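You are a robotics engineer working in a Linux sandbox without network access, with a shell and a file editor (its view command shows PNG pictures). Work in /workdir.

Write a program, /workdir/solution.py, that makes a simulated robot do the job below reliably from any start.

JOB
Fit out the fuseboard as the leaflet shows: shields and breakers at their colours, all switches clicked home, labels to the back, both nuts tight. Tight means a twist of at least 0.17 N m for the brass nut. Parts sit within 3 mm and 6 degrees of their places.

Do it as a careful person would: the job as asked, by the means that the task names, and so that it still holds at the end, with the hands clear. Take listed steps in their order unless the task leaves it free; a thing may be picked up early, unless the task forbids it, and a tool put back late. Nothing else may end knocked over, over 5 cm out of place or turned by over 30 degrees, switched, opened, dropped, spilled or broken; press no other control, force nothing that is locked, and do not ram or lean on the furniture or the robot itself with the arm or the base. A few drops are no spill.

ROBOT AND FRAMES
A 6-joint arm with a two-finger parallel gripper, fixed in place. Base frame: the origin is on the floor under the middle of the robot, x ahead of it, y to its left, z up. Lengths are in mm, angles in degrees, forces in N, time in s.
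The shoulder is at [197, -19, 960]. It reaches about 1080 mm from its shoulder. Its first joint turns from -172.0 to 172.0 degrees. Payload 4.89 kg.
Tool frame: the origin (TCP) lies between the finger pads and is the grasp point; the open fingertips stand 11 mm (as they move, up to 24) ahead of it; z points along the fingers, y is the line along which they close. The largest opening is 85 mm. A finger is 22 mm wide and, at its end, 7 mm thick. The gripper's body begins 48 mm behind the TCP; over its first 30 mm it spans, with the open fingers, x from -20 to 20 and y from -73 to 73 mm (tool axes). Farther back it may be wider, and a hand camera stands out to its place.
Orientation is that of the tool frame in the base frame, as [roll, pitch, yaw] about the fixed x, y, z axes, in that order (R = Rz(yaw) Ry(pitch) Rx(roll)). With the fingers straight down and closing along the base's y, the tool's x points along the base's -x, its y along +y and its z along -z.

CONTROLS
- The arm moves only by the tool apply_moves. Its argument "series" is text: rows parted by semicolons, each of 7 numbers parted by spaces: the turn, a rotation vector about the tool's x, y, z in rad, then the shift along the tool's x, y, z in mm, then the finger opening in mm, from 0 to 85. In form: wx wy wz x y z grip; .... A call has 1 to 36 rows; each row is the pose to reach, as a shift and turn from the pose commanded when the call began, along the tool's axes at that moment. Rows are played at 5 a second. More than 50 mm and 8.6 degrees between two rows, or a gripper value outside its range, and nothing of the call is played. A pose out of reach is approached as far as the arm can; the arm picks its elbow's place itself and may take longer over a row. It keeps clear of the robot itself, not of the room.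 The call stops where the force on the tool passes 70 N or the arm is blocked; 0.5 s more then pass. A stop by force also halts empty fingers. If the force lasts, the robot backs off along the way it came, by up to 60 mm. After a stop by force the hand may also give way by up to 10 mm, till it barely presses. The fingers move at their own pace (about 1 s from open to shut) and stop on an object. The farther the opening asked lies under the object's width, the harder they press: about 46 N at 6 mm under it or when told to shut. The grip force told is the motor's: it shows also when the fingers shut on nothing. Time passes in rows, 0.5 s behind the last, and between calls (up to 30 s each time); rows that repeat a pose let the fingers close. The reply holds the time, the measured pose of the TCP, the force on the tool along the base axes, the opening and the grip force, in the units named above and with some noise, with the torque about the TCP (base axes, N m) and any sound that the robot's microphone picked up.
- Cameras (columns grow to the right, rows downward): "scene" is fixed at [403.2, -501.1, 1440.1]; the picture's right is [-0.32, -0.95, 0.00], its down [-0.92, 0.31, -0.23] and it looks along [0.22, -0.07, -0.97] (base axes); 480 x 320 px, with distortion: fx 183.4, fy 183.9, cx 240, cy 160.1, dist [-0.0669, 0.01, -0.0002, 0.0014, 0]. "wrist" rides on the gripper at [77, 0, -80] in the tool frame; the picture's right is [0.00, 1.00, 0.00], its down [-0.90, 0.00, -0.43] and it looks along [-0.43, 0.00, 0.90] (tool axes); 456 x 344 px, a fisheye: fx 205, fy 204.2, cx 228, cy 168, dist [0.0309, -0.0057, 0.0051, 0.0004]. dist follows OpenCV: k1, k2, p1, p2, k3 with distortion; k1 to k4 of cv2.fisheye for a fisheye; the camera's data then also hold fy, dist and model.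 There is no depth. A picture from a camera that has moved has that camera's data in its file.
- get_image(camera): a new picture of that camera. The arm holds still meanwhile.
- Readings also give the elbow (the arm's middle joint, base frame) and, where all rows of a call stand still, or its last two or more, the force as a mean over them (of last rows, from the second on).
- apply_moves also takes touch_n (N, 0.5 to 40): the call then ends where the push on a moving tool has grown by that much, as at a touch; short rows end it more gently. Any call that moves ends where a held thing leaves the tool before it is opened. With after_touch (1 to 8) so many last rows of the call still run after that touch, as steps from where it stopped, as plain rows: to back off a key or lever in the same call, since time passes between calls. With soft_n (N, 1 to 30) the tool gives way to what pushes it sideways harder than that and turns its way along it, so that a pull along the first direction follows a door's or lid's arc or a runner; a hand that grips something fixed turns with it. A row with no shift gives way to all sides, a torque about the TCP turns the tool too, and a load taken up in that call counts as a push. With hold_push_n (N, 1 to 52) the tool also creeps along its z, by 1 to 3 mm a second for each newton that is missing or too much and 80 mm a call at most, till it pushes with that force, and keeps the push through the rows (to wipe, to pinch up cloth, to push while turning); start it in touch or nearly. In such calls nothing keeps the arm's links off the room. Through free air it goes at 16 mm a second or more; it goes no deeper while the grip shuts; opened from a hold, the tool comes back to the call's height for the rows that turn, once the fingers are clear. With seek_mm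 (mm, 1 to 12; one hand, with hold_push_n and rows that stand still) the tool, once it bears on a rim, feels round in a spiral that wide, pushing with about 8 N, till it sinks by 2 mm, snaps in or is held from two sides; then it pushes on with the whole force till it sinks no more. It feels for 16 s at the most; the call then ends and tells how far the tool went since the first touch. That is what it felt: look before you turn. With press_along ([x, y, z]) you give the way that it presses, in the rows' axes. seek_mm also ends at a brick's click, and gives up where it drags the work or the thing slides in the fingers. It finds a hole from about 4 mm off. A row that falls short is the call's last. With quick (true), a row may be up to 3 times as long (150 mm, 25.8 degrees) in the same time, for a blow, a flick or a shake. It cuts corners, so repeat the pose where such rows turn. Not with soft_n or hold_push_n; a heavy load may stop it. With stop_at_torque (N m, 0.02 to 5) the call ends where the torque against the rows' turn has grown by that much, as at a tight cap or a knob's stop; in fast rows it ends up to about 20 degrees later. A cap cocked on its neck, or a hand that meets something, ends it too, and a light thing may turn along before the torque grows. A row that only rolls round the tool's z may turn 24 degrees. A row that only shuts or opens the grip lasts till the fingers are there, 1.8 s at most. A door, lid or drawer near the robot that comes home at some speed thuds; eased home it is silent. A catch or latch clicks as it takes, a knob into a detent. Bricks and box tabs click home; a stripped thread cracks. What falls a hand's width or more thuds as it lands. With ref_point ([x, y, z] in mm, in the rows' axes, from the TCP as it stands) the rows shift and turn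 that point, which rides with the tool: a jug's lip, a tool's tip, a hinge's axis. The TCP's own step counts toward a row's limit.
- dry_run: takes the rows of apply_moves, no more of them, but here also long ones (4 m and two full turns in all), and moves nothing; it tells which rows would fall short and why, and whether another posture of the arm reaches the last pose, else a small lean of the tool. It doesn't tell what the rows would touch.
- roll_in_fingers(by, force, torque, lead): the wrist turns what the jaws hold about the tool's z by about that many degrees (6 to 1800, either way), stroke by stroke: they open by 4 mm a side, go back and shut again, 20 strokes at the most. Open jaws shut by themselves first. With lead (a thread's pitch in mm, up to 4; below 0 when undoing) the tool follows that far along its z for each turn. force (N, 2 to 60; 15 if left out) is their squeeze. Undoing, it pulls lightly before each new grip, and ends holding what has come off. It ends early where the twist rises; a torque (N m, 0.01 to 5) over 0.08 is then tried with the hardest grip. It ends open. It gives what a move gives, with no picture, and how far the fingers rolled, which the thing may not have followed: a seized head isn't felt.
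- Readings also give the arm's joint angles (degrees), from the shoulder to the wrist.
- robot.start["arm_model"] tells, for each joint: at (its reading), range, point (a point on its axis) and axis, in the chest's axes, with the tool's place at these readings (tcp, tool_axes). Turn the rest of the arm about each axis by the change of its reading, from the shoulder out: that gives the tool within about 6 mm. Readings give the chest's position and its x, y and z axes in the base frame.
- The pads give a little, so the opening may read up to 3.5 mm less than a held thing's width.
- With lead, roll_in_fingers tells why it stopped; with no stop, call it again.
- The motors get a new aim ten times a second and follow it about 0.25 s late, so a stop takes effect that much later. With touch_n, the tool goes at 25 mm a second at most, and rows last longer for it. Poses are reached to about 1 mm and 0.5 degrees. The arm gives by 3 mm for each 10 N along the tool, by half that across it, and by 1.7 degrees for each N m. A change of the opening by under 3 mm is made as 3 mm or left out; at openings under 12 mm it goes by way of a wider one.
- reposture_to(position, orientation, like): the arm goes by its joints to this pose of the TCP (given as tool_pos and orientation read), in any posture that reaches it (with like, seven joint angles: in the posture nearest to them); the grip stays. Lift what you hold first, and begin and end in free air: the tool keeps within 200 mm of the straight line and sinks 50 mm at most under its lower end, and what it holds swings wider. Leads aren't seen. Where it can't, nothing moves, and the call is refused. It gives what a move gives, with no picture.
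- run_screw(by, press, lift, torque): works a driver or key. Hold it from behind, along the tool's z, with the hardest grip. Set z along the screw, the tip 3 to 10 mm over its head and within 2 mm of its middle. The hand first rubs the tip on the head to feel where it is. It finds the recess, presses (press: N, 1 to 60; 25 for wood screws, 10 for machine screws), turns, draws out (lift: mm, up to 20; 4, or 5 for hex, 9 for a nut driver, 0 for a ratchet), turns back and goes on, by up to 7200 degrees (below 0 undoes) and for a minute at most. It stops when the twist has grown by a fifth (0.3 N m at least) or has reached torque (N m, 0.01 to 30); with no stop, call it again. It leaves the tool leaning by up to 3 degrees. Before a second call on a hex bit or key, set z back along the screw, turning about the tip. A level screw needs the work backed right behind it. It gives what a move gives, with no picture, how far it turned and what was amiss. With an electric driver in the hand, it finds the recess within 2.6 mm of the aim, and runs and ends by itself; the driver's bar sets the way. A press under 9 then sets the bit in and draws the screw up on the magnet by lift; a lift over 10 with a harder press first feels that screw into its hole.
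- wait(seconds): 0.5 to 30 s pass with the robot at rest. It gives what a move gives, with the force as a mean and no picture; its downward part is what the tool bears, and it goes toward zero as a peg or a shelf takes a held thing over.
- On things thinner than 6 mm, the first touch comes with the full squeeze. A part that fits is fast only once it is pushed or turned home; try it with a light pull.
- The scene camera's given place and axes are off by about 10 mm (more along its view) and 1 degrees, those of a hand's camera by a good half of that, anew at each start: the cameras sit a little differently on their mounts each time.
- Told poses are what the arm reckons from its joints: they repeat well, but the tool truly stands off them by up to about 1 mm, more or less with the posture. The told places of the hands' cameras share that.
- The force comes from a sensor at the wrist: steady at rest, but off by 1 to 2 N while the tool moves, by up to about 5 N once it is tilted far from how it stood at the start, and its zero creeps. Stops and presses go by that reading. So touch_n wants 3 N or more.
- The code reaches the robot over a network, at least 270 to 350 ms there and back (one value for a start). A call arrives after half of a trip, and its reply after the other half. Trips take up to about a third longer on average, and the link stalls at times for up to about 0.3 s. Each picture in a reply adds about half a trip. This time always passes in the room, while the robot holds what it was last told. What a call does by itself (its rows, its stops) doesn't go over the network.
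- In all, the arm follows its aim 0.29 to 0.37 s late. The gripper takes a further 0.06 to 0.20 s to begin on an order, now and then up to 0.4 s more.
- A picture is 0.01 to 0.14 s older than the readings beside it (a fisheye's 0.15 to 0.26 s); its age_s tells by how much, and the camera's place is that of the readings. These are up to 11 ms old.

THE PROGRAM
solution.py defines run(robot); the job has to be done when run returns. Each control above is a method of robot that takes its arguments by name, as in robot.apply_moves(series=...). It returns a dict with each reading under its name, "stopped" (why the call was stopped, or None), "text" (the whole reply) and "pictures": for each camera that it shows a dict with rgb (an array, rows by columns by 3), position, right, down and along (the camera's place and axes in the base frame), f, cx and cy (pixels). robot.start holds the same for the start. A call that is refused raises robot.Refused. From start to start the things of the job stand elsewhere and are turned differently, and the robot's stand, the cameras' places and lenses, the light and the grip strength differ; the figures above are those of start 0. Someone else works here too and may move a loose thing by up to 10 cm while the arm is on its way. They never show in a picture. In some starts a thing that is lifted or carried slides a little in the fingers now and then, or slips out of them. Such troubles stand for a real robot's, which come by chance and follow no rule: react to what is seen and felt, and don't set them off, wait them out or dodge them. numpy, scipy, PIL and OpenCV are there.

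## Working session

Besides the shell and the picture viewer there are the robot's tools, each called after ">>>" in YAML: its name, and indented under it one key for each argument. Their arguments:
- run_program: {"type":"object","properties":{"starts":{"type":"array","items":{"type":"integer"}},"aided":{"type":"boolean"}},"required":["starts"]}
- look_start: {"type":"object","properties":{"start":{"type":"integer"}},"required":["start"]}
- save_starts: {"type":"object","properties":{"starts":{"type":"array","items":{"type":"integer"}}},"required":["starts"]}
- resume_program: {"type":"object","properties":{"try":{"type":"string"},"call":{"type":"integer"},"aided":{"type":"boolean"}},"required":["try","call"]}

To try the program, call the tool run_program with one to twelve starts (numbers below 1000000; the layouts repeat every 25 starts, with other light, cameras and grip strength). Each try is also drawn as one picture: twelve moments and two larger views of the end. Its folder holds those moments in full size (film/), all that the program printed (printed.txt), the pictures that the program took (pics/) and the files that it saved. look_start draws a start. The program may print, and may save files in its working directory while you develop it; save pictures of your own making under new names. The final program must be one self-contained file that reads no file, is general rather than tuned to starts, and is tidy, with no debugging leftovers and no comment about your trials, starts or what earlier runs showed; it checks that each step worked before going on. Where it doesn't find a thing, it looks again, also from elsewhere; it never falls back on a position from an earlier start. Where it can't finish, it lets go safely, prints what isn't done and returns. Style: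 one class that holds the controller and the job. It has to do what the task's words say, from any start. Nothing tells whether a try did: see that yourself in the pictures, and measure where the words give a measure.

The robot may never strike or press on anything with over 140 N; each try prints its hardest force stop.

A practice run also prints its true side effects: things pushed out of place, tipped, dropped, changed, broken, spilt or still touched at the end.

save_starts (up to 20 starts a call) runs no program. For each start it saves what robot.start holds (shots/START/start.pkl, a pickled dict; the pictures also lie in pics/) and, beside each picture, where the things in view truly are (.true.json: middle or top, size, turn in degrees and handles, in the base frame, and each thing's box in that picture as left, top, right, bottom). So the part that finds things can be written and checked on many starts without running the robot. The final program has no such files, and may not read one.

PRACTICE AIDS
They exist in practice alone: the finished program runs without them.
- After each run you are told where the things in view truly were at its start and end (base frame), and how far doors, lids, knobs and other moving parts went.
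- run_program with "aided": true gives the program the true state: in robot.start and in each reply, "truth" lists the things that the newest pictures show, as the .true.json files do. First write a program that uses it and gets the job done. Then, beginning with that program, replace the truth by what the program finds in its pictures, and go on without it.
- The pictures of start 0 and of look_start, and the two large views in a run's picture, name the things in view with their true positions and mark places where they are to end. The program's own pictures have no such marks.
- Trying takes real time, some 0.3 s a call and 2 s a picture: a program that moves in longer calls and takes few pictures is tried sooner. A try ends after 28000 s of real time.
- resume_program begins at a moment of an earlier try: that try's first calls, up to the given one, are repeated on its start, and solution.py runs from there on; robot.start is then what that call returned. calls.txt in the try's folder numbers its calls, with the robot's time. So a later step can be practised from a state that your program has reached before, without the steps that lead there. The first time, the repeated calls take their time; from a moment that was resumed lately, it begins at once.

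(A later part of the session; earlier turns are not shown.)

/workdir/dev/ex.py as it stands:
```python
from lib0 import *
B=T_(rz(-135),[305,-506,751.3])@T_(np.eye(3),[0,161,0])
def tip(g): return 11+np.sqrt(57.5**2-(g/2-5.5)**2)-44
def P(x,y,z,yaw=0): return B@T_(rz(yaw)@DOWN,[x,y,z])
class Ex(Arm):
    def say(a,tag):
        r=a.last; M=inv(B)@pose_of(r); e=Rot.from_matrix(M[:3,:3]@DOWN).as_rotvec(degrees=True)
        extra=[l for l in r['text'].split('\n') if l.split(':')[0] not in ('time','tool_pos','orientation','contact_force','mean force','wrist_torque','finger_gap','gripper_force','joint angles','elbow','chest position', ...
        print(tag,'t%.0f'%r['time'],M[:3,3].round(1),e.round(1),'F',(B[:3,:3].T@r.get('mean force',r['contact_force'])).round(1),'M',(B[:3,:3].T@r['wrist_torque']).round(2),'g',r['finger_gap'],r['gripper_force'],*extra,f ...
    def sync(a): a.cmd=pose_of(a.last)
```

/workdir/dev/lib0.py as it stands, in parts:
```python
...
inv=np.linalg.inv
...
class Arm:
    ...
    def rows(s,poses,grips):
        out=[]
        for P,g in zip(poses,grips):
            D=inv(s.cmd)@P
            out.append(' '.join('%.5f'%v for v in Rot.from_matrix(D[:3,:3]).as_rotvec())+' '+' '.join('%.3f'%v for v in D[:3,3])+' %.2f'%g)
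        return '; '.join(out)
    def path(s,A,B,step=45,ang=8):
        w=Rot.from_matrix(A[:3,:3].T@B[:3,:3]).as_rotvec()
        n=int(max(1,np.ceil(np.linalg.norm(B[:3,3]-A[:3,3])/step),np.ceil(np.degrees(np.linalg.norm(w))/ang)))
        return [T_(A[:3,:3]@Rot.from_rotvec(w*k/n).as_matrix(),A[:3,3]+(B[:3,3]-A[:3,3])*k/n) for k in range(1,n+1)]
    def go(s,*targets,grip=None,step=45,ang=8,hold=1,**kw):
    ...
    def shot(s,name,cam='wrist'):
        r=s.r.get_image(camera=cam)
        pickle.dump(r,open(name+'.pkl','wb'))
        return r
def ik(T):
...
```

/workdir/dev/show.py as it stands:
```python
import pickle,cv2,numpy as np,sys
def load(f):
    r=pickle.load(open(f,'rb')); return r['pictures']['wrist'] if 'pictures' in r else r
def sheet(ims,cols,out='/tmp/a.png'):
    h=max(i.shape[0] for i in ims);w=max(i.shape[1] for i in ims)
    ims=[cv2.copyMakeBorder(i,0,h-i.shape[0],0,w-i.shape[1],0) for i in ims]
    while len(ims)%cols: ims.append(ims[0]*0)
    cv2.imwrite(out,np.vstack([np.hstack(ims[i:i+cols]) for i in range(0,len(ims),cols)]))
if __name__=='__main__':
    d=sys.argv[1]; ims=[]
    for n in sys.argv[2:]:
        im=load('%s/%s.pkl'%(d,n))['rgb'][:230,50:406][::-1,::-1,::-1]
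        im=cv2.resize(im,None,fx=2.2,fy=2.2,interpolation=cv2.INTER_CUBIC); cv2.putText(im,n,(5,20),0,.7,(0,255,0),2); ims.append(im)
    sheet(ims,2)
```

View /workdir/runs/009_start0/film.png

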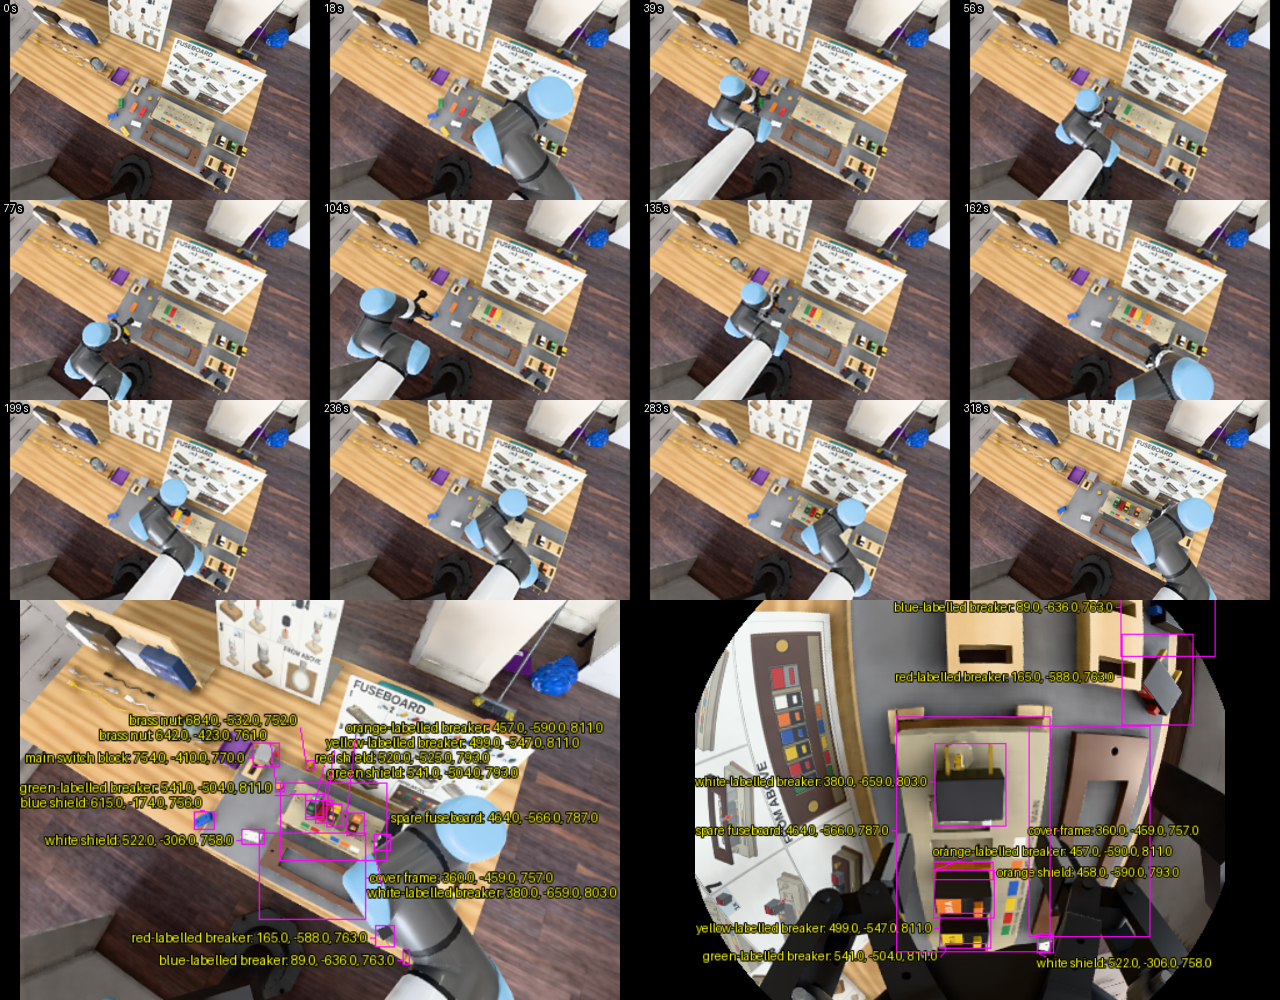

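```bash
cd /workdir
sed -n 108,122p runs/009_start0/calls.txt | tr '\n' ';'
cat > solution.py <<'EOF'
import sys, os
sys.path.insert(0,'/workdir/dev')
from ex import *
def run(robot):
    a=Ex(robot); a.log=open('log.txt','w'); say=a.say; say('start')
    a.go(P(22,0,150),grip=50); a.sync()
    z=6+tip(20)
    y=-161+38.85
    a.go(P(0,y,150),P(0,y,z-1),grip=45); a.go(a.cmd,grip=0,hold=0); say('shut')
    a.go(P(0,y,z+10),step=5,hold=3); say('lift'); a.shot('c0')
    a.go(P(0,y,150),P(0,38.85,150),step=30,hold=3); say('over'); a.shot('c1')
    a.go(P(0,38.85,94+tip(20)),hold=3); say('low'); a.shot('c2')
    a.go(P(0,38.85,86+tip(20)),step=2,hold=3); say('low'); a.shot('c3')
    a.go(a.cmd,grip=27,hold=3); say('open'); a.go(P(0,38.85,150)); a.shot('c4')
    a.go(P(0,0,200),grip=50); a.shot('c5')
    s=(inv(B)@[588,-474,761,1])[:3]
    a.go(P(s[0],s[1],150),P(s[0],s[1],7+tip(25))); a.go(a.cmd,grip=0,hold=0); say('shut')
    z=62+7+tip(25)
    a.go(P(s[0],s[1],150),P(-148,0,150),P(-148,0,z+16)); say('over'); a.shot('n0')
    a.go(P(-148,0,z+5),step=1,hold=3,touch_n=4); say('touch %.1f'%z); a.sync()
    a.go(a.cmd,hold=2,hold_push_n=6,seek_mm=3); say('seek'); a.sync()
    for k in range(6):
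        a.last=robot.roll_in_fingers(by=720,force=15,torque=.25,lead=1.0); say('roll'); a.sync()
        if k==0: a.shot('n1')
    a.shot('n2')
EOF
```

```text
108 263.5 s apply_moves;109 267.2 s apply_moves;110 267.5 s get_image;111 270.3 s apply_moves;112 277.5 s apply_moves;113 279.4 s apply_moves;114 282.6 s apply_moves;115 284.4 s apply_moves;116 286.2 s apply_moves;117 287.6 s apply_moves;118 290.1 s apply_moves;119 291.7 s apply_moves;120 294.3 s apply_moves;121 296.6 s apply_moves;122 299.6 s apply_moves;
```

>>> resume_program:
  try: "runs/009_start0"
  call: 119

```text
start 0: the program ran to its end; ended at 526 s after 30 calls; force stops 0; side effects: none; picture: runs/010_start0/film.png
truly, at the start (base frame, mm): green shield middle [618.0, -297.0, 758.0], turned -105.0 degrees; red shield middle [526.0, -408.0, 758.0], turned -135.0 degrees; yellow shield middle [451.0, -281.0, 758.0], turned 111.0 degrees; blue shield middle [559.0, -233.0, 758.0], turned -1.0 degrees; orange shield middle [568.0, -366.0, 758.0], turned -135.0 degrees; white shield middle [471.0, -355.0, 758.0], turned 146.0 degrees; cover frame middle [305.0, -506.0, 757.0], turned -135.0 degrees; green-labelled breaker middle [200.0, -805.0, 787.0], turned -135.0 degrees; red-labelled breaker middle [103.0, -640.0, 763.0], turned -99.0 degrees; yellow-labelled breaker middle [157.0, -847.0, 787.0], turned -135.0 degrees; blue-labelled breaker middle [25.0, -681.0, 763.0], turned 126.0 degrees; orange-labelled breaker middle [115.0, -720.0, 787.0], turned -135.0 degrees; white-labelled breaker middle [242.0, -763.0, 787.0], turned -135.0 degrees; main switch block middle [699.0, -465.0, 770.0], turned -45.0 degrees; brass nut middle [588.0, -474.0, 761.0], turned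 -33.0 degrees; brass nut middle [684.0, -532.0, 752.0], turned -137.0 degrees
truly, at the end (base frame, mm): red shield middle [467.0, -572.0, 793.0], turned -134.0 degrees; blue shield middle [560.0, -233.0, 758.0], turned -1.0 degrees; white shield middle [471.0, -355.0, 758.0], turned 146.0 degrees; cover frame middle [420.0, -619.0, 806.0], turned -135.0 degrees; green-labelled breaker middle [489.0, -550.0, 811.0], turned -135.0 degrees; red-labelled breaker middle [103.0, -640.0, 763.0], turned -69.0 degrees; yellow-labelled breaker middle [446.0, -593.0, 811.0], turned -135.0 degrees; blue-labelled breaker middle [25.0, -681.0, 763.0], turned 122.0 degrees; orange-labelled breaker middle [404.0, -636.0, 811.0], turned -135.0 degrees; white-labelled breaker middle [242.0, -763.0, 787.0], turned -135.0 degrees; main switch block middle [699.0, -465.0, 770.0], turned -44.0 degrees; brass nut middle [524.0, -515.0, 823.0], turned -49.0 degrees; brass nut middle [684.0, -532.0, 752.0], turned -137.0 degrees; spare fuseboard middle [411.0, -611.0, 787.0], turned -135.0 degrees; grey work board middle [369.0, -569.0, 758.0], turned -135.0 degrees; leaflet middle [573.0, -781.0, 873.0], turned -134.0 degrees
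STOPPED stopped in row 13: the force on the tool changed by as much as was asked; the commanded pose now lies on the row's line, as far along as the tool got
STOPPED stopped in row 3: it sank and bears again, or is held from two sides; the commanded pose is now the measured one
```

```bash
cd /workdir; cut -c1-330 runs/010_start0/log.txt | sed 's/  */ /g' ; cd dev; python3 -c "
from show import *
d='../runs/010_start0/'
sheet([cv2.resize(load(d+n+'.pkl')['rgb'][:300,40:416,::-1],None,fx=1.35,fy=1.35,interpolation=cv2.INTER_CUBIC) for n in ('c1','c3','c4','n0','n1','n2')],3)"
```

```text
start t292 [ 21.4 -0.4 139.1] [-0.2 0.6 0.1] F [-0.1 -0.1 -0.4] M [-0. -0.03 -0.01] g 68.0 0.1
shut t298 [ 1.000e-01 -1.217e+02 2.910e+01] [ 0.2 -0.3 -0.3] F [-0.1 -0.2 0.5] M [ 0.08 -0.21 0.06] g 21.2 45.5
lift t300 [ -0. -121.7 40.4] [ 0.4 -0.2 -0.4] F [-0.3 -0.1 -2.2] M [ 0.06 -0.06 -0.02] g 21.2 46.1
over t304 [-1.000e-01 3.930e+01 1.497e+02] [-0. -0.1 -0.4] F [-0.3 -0.2 -1.9] M [ 0.16 0.01 -0.01] g 21.2 45.3
low t306 [ -0.3 39.7 118.6] [-0. -0.1 -0.4] F [-0. 0.3 -1.7] M [ 0.05 -0.02 0. ] g 21.2 45.9
low t309 [ -0.2 39.6 110.2] [-0. -0.1 -0.4] F [-0.4 0. -1.5] M [ 0.03 -0.08 0.02] g 21.2 45.5
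open t312 [1.000e-01 3.900e+01 1.104e+02] [-0. -0.1 -0.4] F [-0.6 0.1 0.3] M [-0.02 -0.11 0. ] g 27.6 0.1
shut t321 [-222.2 17.1 30. ] [-0. -0.1 -0.4] F [-0. 0.1 0.5] M [ 0.01 -0.04 0.01] g 24.4 45.8
over t323 [-147.6 0.3 108.6] [-0. -0.1 -0.4] F [-0.1 0.1 -0.1] M [ 0.01 -0.03 -0.03] g 24.4 45.7
touch 93.1 t327 [-147.5 0.4 97.6] [-0.1 -0.1 -0.4] F [-0.2 -0.7 -0.1] M [ 0.01 -0.13 0. ] g 24.4 45.5 stopped in row 13: the force on the tool changed by as much as was asked; the commanded pose now lies on the row's line, as far along as the tool got
seek t332 [-147.6 0.3 97.5] [ 0.3 -0.1 -0.4] F [-0.4 -2. 6.1] M [ 0.03 -0.11 -0.01] g 24.4 45.6 the tool went since the first touch: [-0.1, 0.1, -0.1] stopped in row 3: it sank and bears again, or is held from two sides; the commanded pose is now the measured one
roll t376 [-148.2 0.5 95.6] [ 1.1 0. -179.6] F [-0.2 -0.1 -0. ] M [-0.01 -0.05 0. ] g 36.0 0.1 fingers rolled: 720.0 strokes: 5
roll t430 [-148.1 0.6 93. ] [ 1.7 -1.6 -179.3] F [ 0.1 -0. 0.2] M [-0.03 0. 0. ] g 37.2 0.1 fingers rolled: 720.0 strokes: 5
roll t485 [-148.4 0.6 92. ] [ 1.6 -2. -179.3] F [-0.2 0. 0.1] M [-0. -0.03 0. ] g 36.0 0.1 fingers rolled: 720.0 strokes: 5
roll t499 [-148.4 0.4 92.1] [ -2.2 1. 165.2] F [-0. -0.1 0.6] M [ 0.03 -0. -0.04] g 36.0 0.1 fingers rolled: 7.0 strokes: 2 stopped: the twist at the wrist rose to the torque asked for
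roll t512 [-148.4 0.4 92.2] [ -2.2 0.6 162.9] F [ 0.2 -0.2 0.2] M [0.04 0.05 0.01] g 36.0 0.0 fingers rolled: 0.0 strokes: 2 stopped: the twist at the wrist rose to the torque asked for
roll t525 [-148.4 0.4 92.3] [ -2.2 0.4 159.9] F [-0.1 -0.2 0.1] M [ 0.04 -0.02 -0.01] g 36.0 0.1 fingers rolled: 0.0 strokes: 2 stopped: the twist at the wrist rose to the torque asked for
```

View /tmp/a.png

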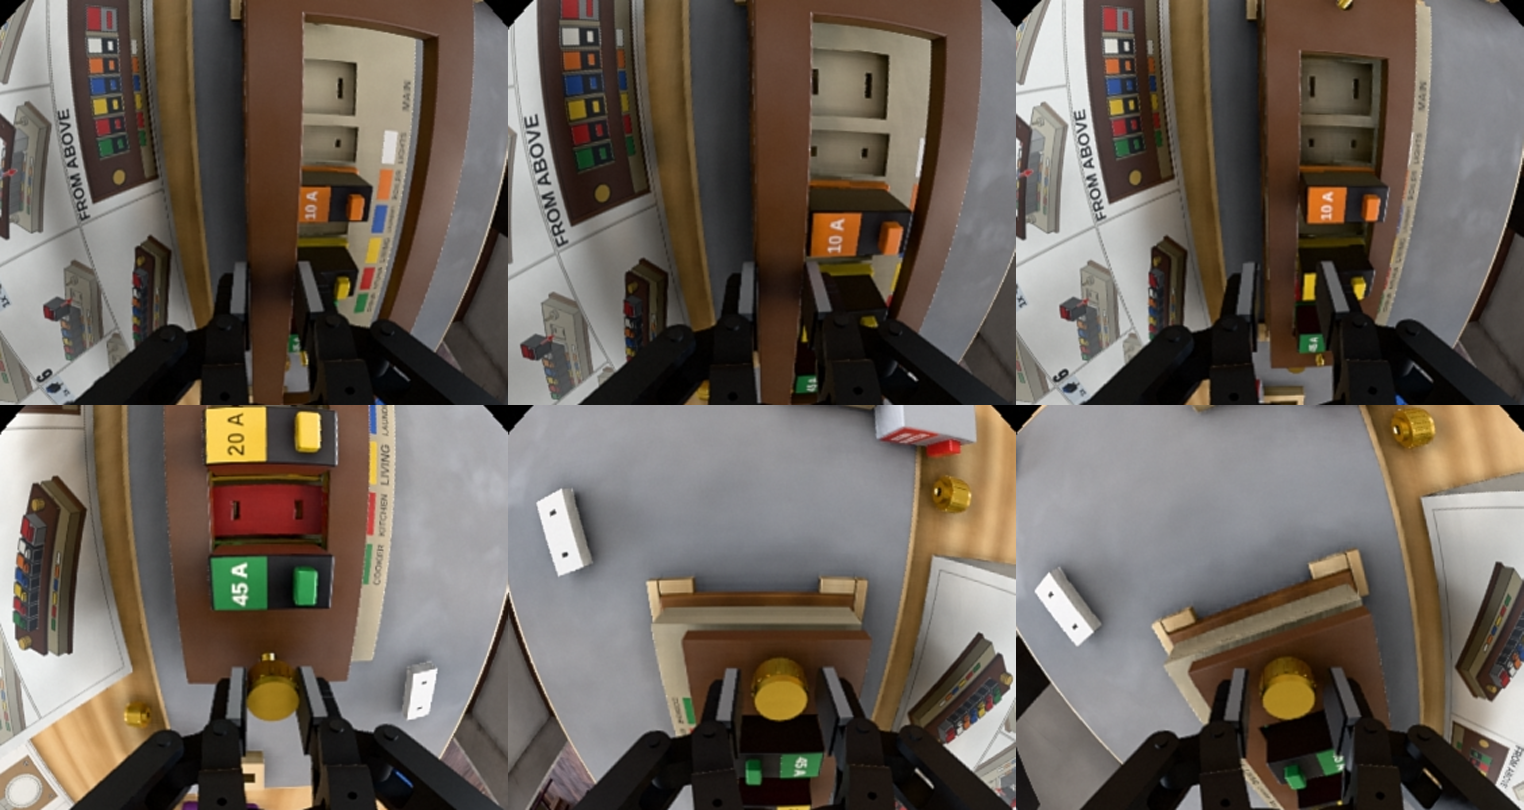

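```bash
cd /workdir
cat > dev/p1_geometry.py <<'EOF'
"""Fit out the fuseboard: shields, breakers, main switch, cover frame and two brass nuts.

The hand camera is calibrated on the board, and every part is found by fitting its shape to several
pictures. A planner picks grasps that are clear of the surroundings, and stands a toppled part up
or lays it down anew where it cannot go to its place in one go. Each step is checked by eye or feel.

Lengths are in mm. Poses are 4 x 4 matrices in the robot's base frame. The board frame has its
origin on the mat under the middle of the row of pockets, x to the right and y to the back.
"""
import itertools
from types import SimpleNamespace as Record

import cv2
import numpy as np
from numpy.linalg import inv, norm
from scipy.ndimage import gaussian_filter1d
from scipy.optimize import least_squares, linear_sum_assignment
from scipy.spatial.transform import Rotation

# ------------------------------------------------------------------------------------------ poses

EYE = np.eye(3)
UP = EYE[2]
FINGERS_DOWN = np.diag([1.0, -1.0, -1.0])


def pose(rotation=EYE, position=(0, 0, 0)):
    """The pose, or the stack of poses, with this rotation and position."""
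    rotation, position = np.asarray(rotation, float), np.asarray(position, float)
    out = np.zeros(np.broadcast_shapes(rotation.shape[:-2], position.shape[:-1]) + (4, 4))
    out[..., :3, :3], out[..., :3, 3], out[..., 3, 3] = rotation, position, 1
    return out


def shift(x, y, z):
    return pose(EYE, (x, y, z))


def turn(axis, degrees):
    return Rotation.from_euler(axis, degrees, degrees=True).as_matrix()


def twist(step):
    """The pose for a shift (first three numbers) and a rotation vector in degrees (last three)."""
    step = np.asarray(step, float)
    return pose(Rotation.from_rotvec(step[..., 3:], degrees=True).as_matrix(), step[..., :3])


def untwist(T):
    return np.concatenate([T[..., :3, 3], Rotation.from_matrix(T[..., :3, :3]).as_rotvec(degrees=True)], -1)


def apply(T, points):
    """Points moved by a pose; a stack of poses gives a stack of point sets."""
    points = np.asarray(points, float)
    if T.ndim == 2:
        return points @ T[:3, :3].T + T[:3, 3]
    return points @ np.swapaxes(T[..., :3, :3], -1, -2) + T[..., None, :3, 3]


def moved(T, by):
    """The pose shifted along the base axes."""
    return pose(EYE, by) @ T


def apart(A, B):
    """Distance and angle between two poses."""
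    step = untwist(inv(A) @ B)
    return norm(step[..., :3], axis=-1), norm(step[..., 3:], axis=-1)


def line(A, B, mm=40.0, degrees=7.5):
    """Poses from A (left out) straight to B, in steps no longer than given."""
    step = untwist(inv(A) @ B)
    count = int(np.ceil(max(1, norm(step[:3]) / mm, norm(step[3:]) / degrees)))
    return list(A @ twist(np.arange(1, count + 1)[:, None] / count * step))


def lean(direction):
    """Angle of a unit vector from the vertical."""
    return np.degrees(np.arccos(np.clip(direction[..., 2], -1, 1)))


def dot(a, b):
    return (a * b).sum(-1)


# -------------------------------------------------------------------------------------------- arm

ARM_ROOT = np.array([60.0, 0.0, 960.0])
UPPER_ARM, FOREARM, WRIST_ASIDE, WRIST_AHEAD, HAND_LENGTH = 425.0, 392.0, 134.0, 100.0, 242.0
JOINT_LOW = np.array([-165, -60, 14, -30, 32, -168])
JOINT_HIGH = np.array([60, 100, 155, 222, 136, 168])


def arm_axes(first):
    """The directions ahead of and to the left of the arm for angles (rad) of its first joint."""
    c, s = np.cos(first), np.sin(first)
    return np.stack([c, s, 0 * c], -1), np.stack([-s, c, 0 * c], -1)


def joints_for(T):
    """The six joint angles, elbow up, for tool poses; NaN where one is out of reach."""
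    x, z = T[..., :3, 0], T[..., :3, 2]
    wrist = T[..., :3, 3] - HAND_LENGTH * z - ARM_ROOT
    with np.errstate(invalid='ignore', divide='ignore'):
        q1 = np.arctan2(wrist[..., 1], wrist[..., 0]) - np.arcsin(WRIST_ASIDE / norm(wrist[..., :2], axis=-1))
        ahead, left = arm_axes(q1)
        link = np.cross(z, left)
        link /= norm(link, axis=-1, keepdims=True)
        end = wrist - WRIST_AHEAD * link
        r, h = dot(end, ahead), end[..., 2]
        q3 = np.arccos((r * r + h * h - UPPER_ARM ** 2 - FOREARM ** 2) / (2 * UPPER_ARM * FOREARM))
        q2 = np.arctan2(r, h) - np.arctan2(FOREARM * np.sin(q3), UPPER_ARM + FOREARM * np.cos(q3))
        q4 = q2 + q3 + np.arctan2(link[..., 2], dot(link, ahead))
        q5 = np.arccos(dot(z, left))
        q6 = np.arctan2(dot(np.cross(x, link), z), -dot(link, x))
    return np.degrees(np.stack([q1, q2, q3, q4, q5, q6], -1))


def arm_chain(joints):
    """The tool pose for joint angles, and points along the forearm and the wrist."""
    q1, q2, q3, q4, q5, q6 = np.moveaxis(np.radians(joints)[..., None], -2, 0)
    ahead, left = arm_axes(q1[..., 0])
    elbow = ARM_ROOT + UPPER_ARM * (np.sin(q2) * ahead + np.cos(q2) * UP)
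    end = elbow + FOREARM * (np.sin(q2 + q3) * ahead + np.cos(q2 + q3) * UP)
    link = np.cos(q4 - q2 - q3) * ahead + np.sin(q4 - q2 - q3) * UP
    wrist = end + WRIST_ASIDE * left + WRIST_AHEAD * link
    z = np.cos(q5) * left + np.sin(q5) * np.cross(left, link)
    x = -np.cos(q6) * link - np.sin(q6) * np.cross(z, link)
    points = [(elbow + end) / 2, end - 15 * left, end + 60 * left, end + WRIST_ASIDE * left - 20 * link,
              end + WRIST_ASIDE * left + 40 * link, wrist - 20 * z, wrist + 30 * z]
    return pose(np.stack([x, np.cross(z, x), z], -1), wrist + HAND_LENGTH * z), np.stack(points, -2)


def allowed(joints):
    """Whether the arm is inside its limits and clear of its own stand."""
    with np.errstate(invalid='ignore'):
        clear = joints[..., 0] > -108 - 0.5 * np.maximum(joints[..., 1] - 32, 0)
        return clear & ((joints > JOINT_LOW) & (joints < JOINT_HIGH)).all(-1)


def joint_line(a, b):
    """Tool poses, each within a row's limits of the one before, as the joints go from a to b."""
    path = arm_chain(a + np.linspace(0, 1, 21)[:, None] * (b - a))[0]
    mm, degrees = apart(path[:-1], path[1:])
    count = int(np.ceil(20 * max(mm.max() / 42, degrees.max() / 7.8, 0.01)))
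    return arm_chain(a + np.arange(1, count + 1)[:, None] / count * (b - a))[0]


def fingertip(gap):
    """How far the fingertips stand ahead of the TCP at this opening."""
    return np.sqrt(57.5 ** 2 - (gap / 2 - 5.5) ** 2) - 33


CAMERA_MOUNT = pose(turn('y', -25.53) @ turn('z', 90), (77, 0, -80))


def camera_at(position, heading, tilt=0.0):
    """The tool pose that puts the camera at a place. It stands off the tool towards the heading;
    tilt raises its view on the fingers' side."""
    rotation = turn('z', heading) @ FINGERS_DOWN @ turn('y', -tilt)
    return pose(rotation, np.asarray(position) - rotation @ CAMERA_MOUNT[:3, 3])
EOF
cat > solution.py <<'EOF'
import sys, pickle, time
sys.path.insert(0,'/workdir/dev')
from p1_geometry import *
from lib0 import Arm
def run(robot):
    a=Arm(robot); t0=time.time()
    th=robot.start['truth']
    c=[t for t in th if t['name']=='cover frame'][0]['centre']
    k=np.round((np.array([c[0]-305,c[1]+506])@turn('z',-135)[:2,:2])/50)*50
    B=pose(turn('z',-135),(305,-506,751))@shift(k[0],k[1]+161,0)
    out=[]
    def look(name,T):
        q=joints_for(T)
        if not allowed(q): out.append((name,None)); return
        P=list(joint_line(joints_for(a.cmd),q)); P+=[P[-1]]
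        while P:
            c,P=P[:36],P[36:]
            r=robot.apply_moves(series=a.rows(c,[85]*len(c))); a.cmd=c[-1]
            if 'reach' in r['text']: print(name,r['text'][-150:])
        out.append((name,robot.get_image(camera='wrist')['pictures']['wrist']))
    p=a.cmd[:3,3]-ARM_ROOT; az=np.degrees(np.arctan2(p[1],p[0]))
    look('search',pose(turn('z',az),ARM_ROOT)@camera_at((440,0,220),180,15))
    for n,(pos,h,t) in enumerate([((-70,-70,260),-90,0),((0,-190,210),-90,30),((60,-40,240),0,0),((170,-40,200),0,25),((70,-70,260),-90,0),((-60,-40,240),-180,0),((-170,-40,200),-180,25)]):
        look('cal%d'%n,B@camera_at(pos,h,t))
    for n,(pos,h,t) in enumerate([((-210,-30,220),-90,0),((-370,-30,220),-90,0),((-370,-190,220),-90,0),((-210,-190,220),-90,0),((0,-200,240),-90,0),((210,-200,220),-90,0),((350,-200,220),-90,0),((340,-100,220),-90,12),((210,-70,220),-90,8)]):
        look('sur%d'%n,B@camera_at(pos,h,t))
    pickle.dump(dict(views=out,B=B,truth=th),open('survey.pkl','wb'))
    print([n for n,p in out if p is None],round(time.time()-t0))
EOF
cd dev; python3 -c "
from p1_geometry import *
T=pose(turn('z',40)@FINGERS_DOWN@turn('y',30)@turn('x',20),(300,-500,900)); q=joints_for(T); from lib0 import ik; print(q,ik(T),apart(T,arm_chain(q)[0])); print(CAMERA_MOUNT.round(3))"
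```

```text
[-83.61154271  31.13400476  84.76253561  82.08995543  78.3481599
  47.42646381] [-83.61154271  31.13400476  84.76253561  82.08995543  78.3481599
  47.42646381] (np.float64(1.3923737144427707e-13), np.float64(1.4042095269311532e-14))
[[  0.     -0.902  -0.431  77.   ]
 [  1.      0.      0.      0.   ]
 [  0.     -0.431   0.902 -80.   ]
 [  0.      0.      0.      1.   ]]
```

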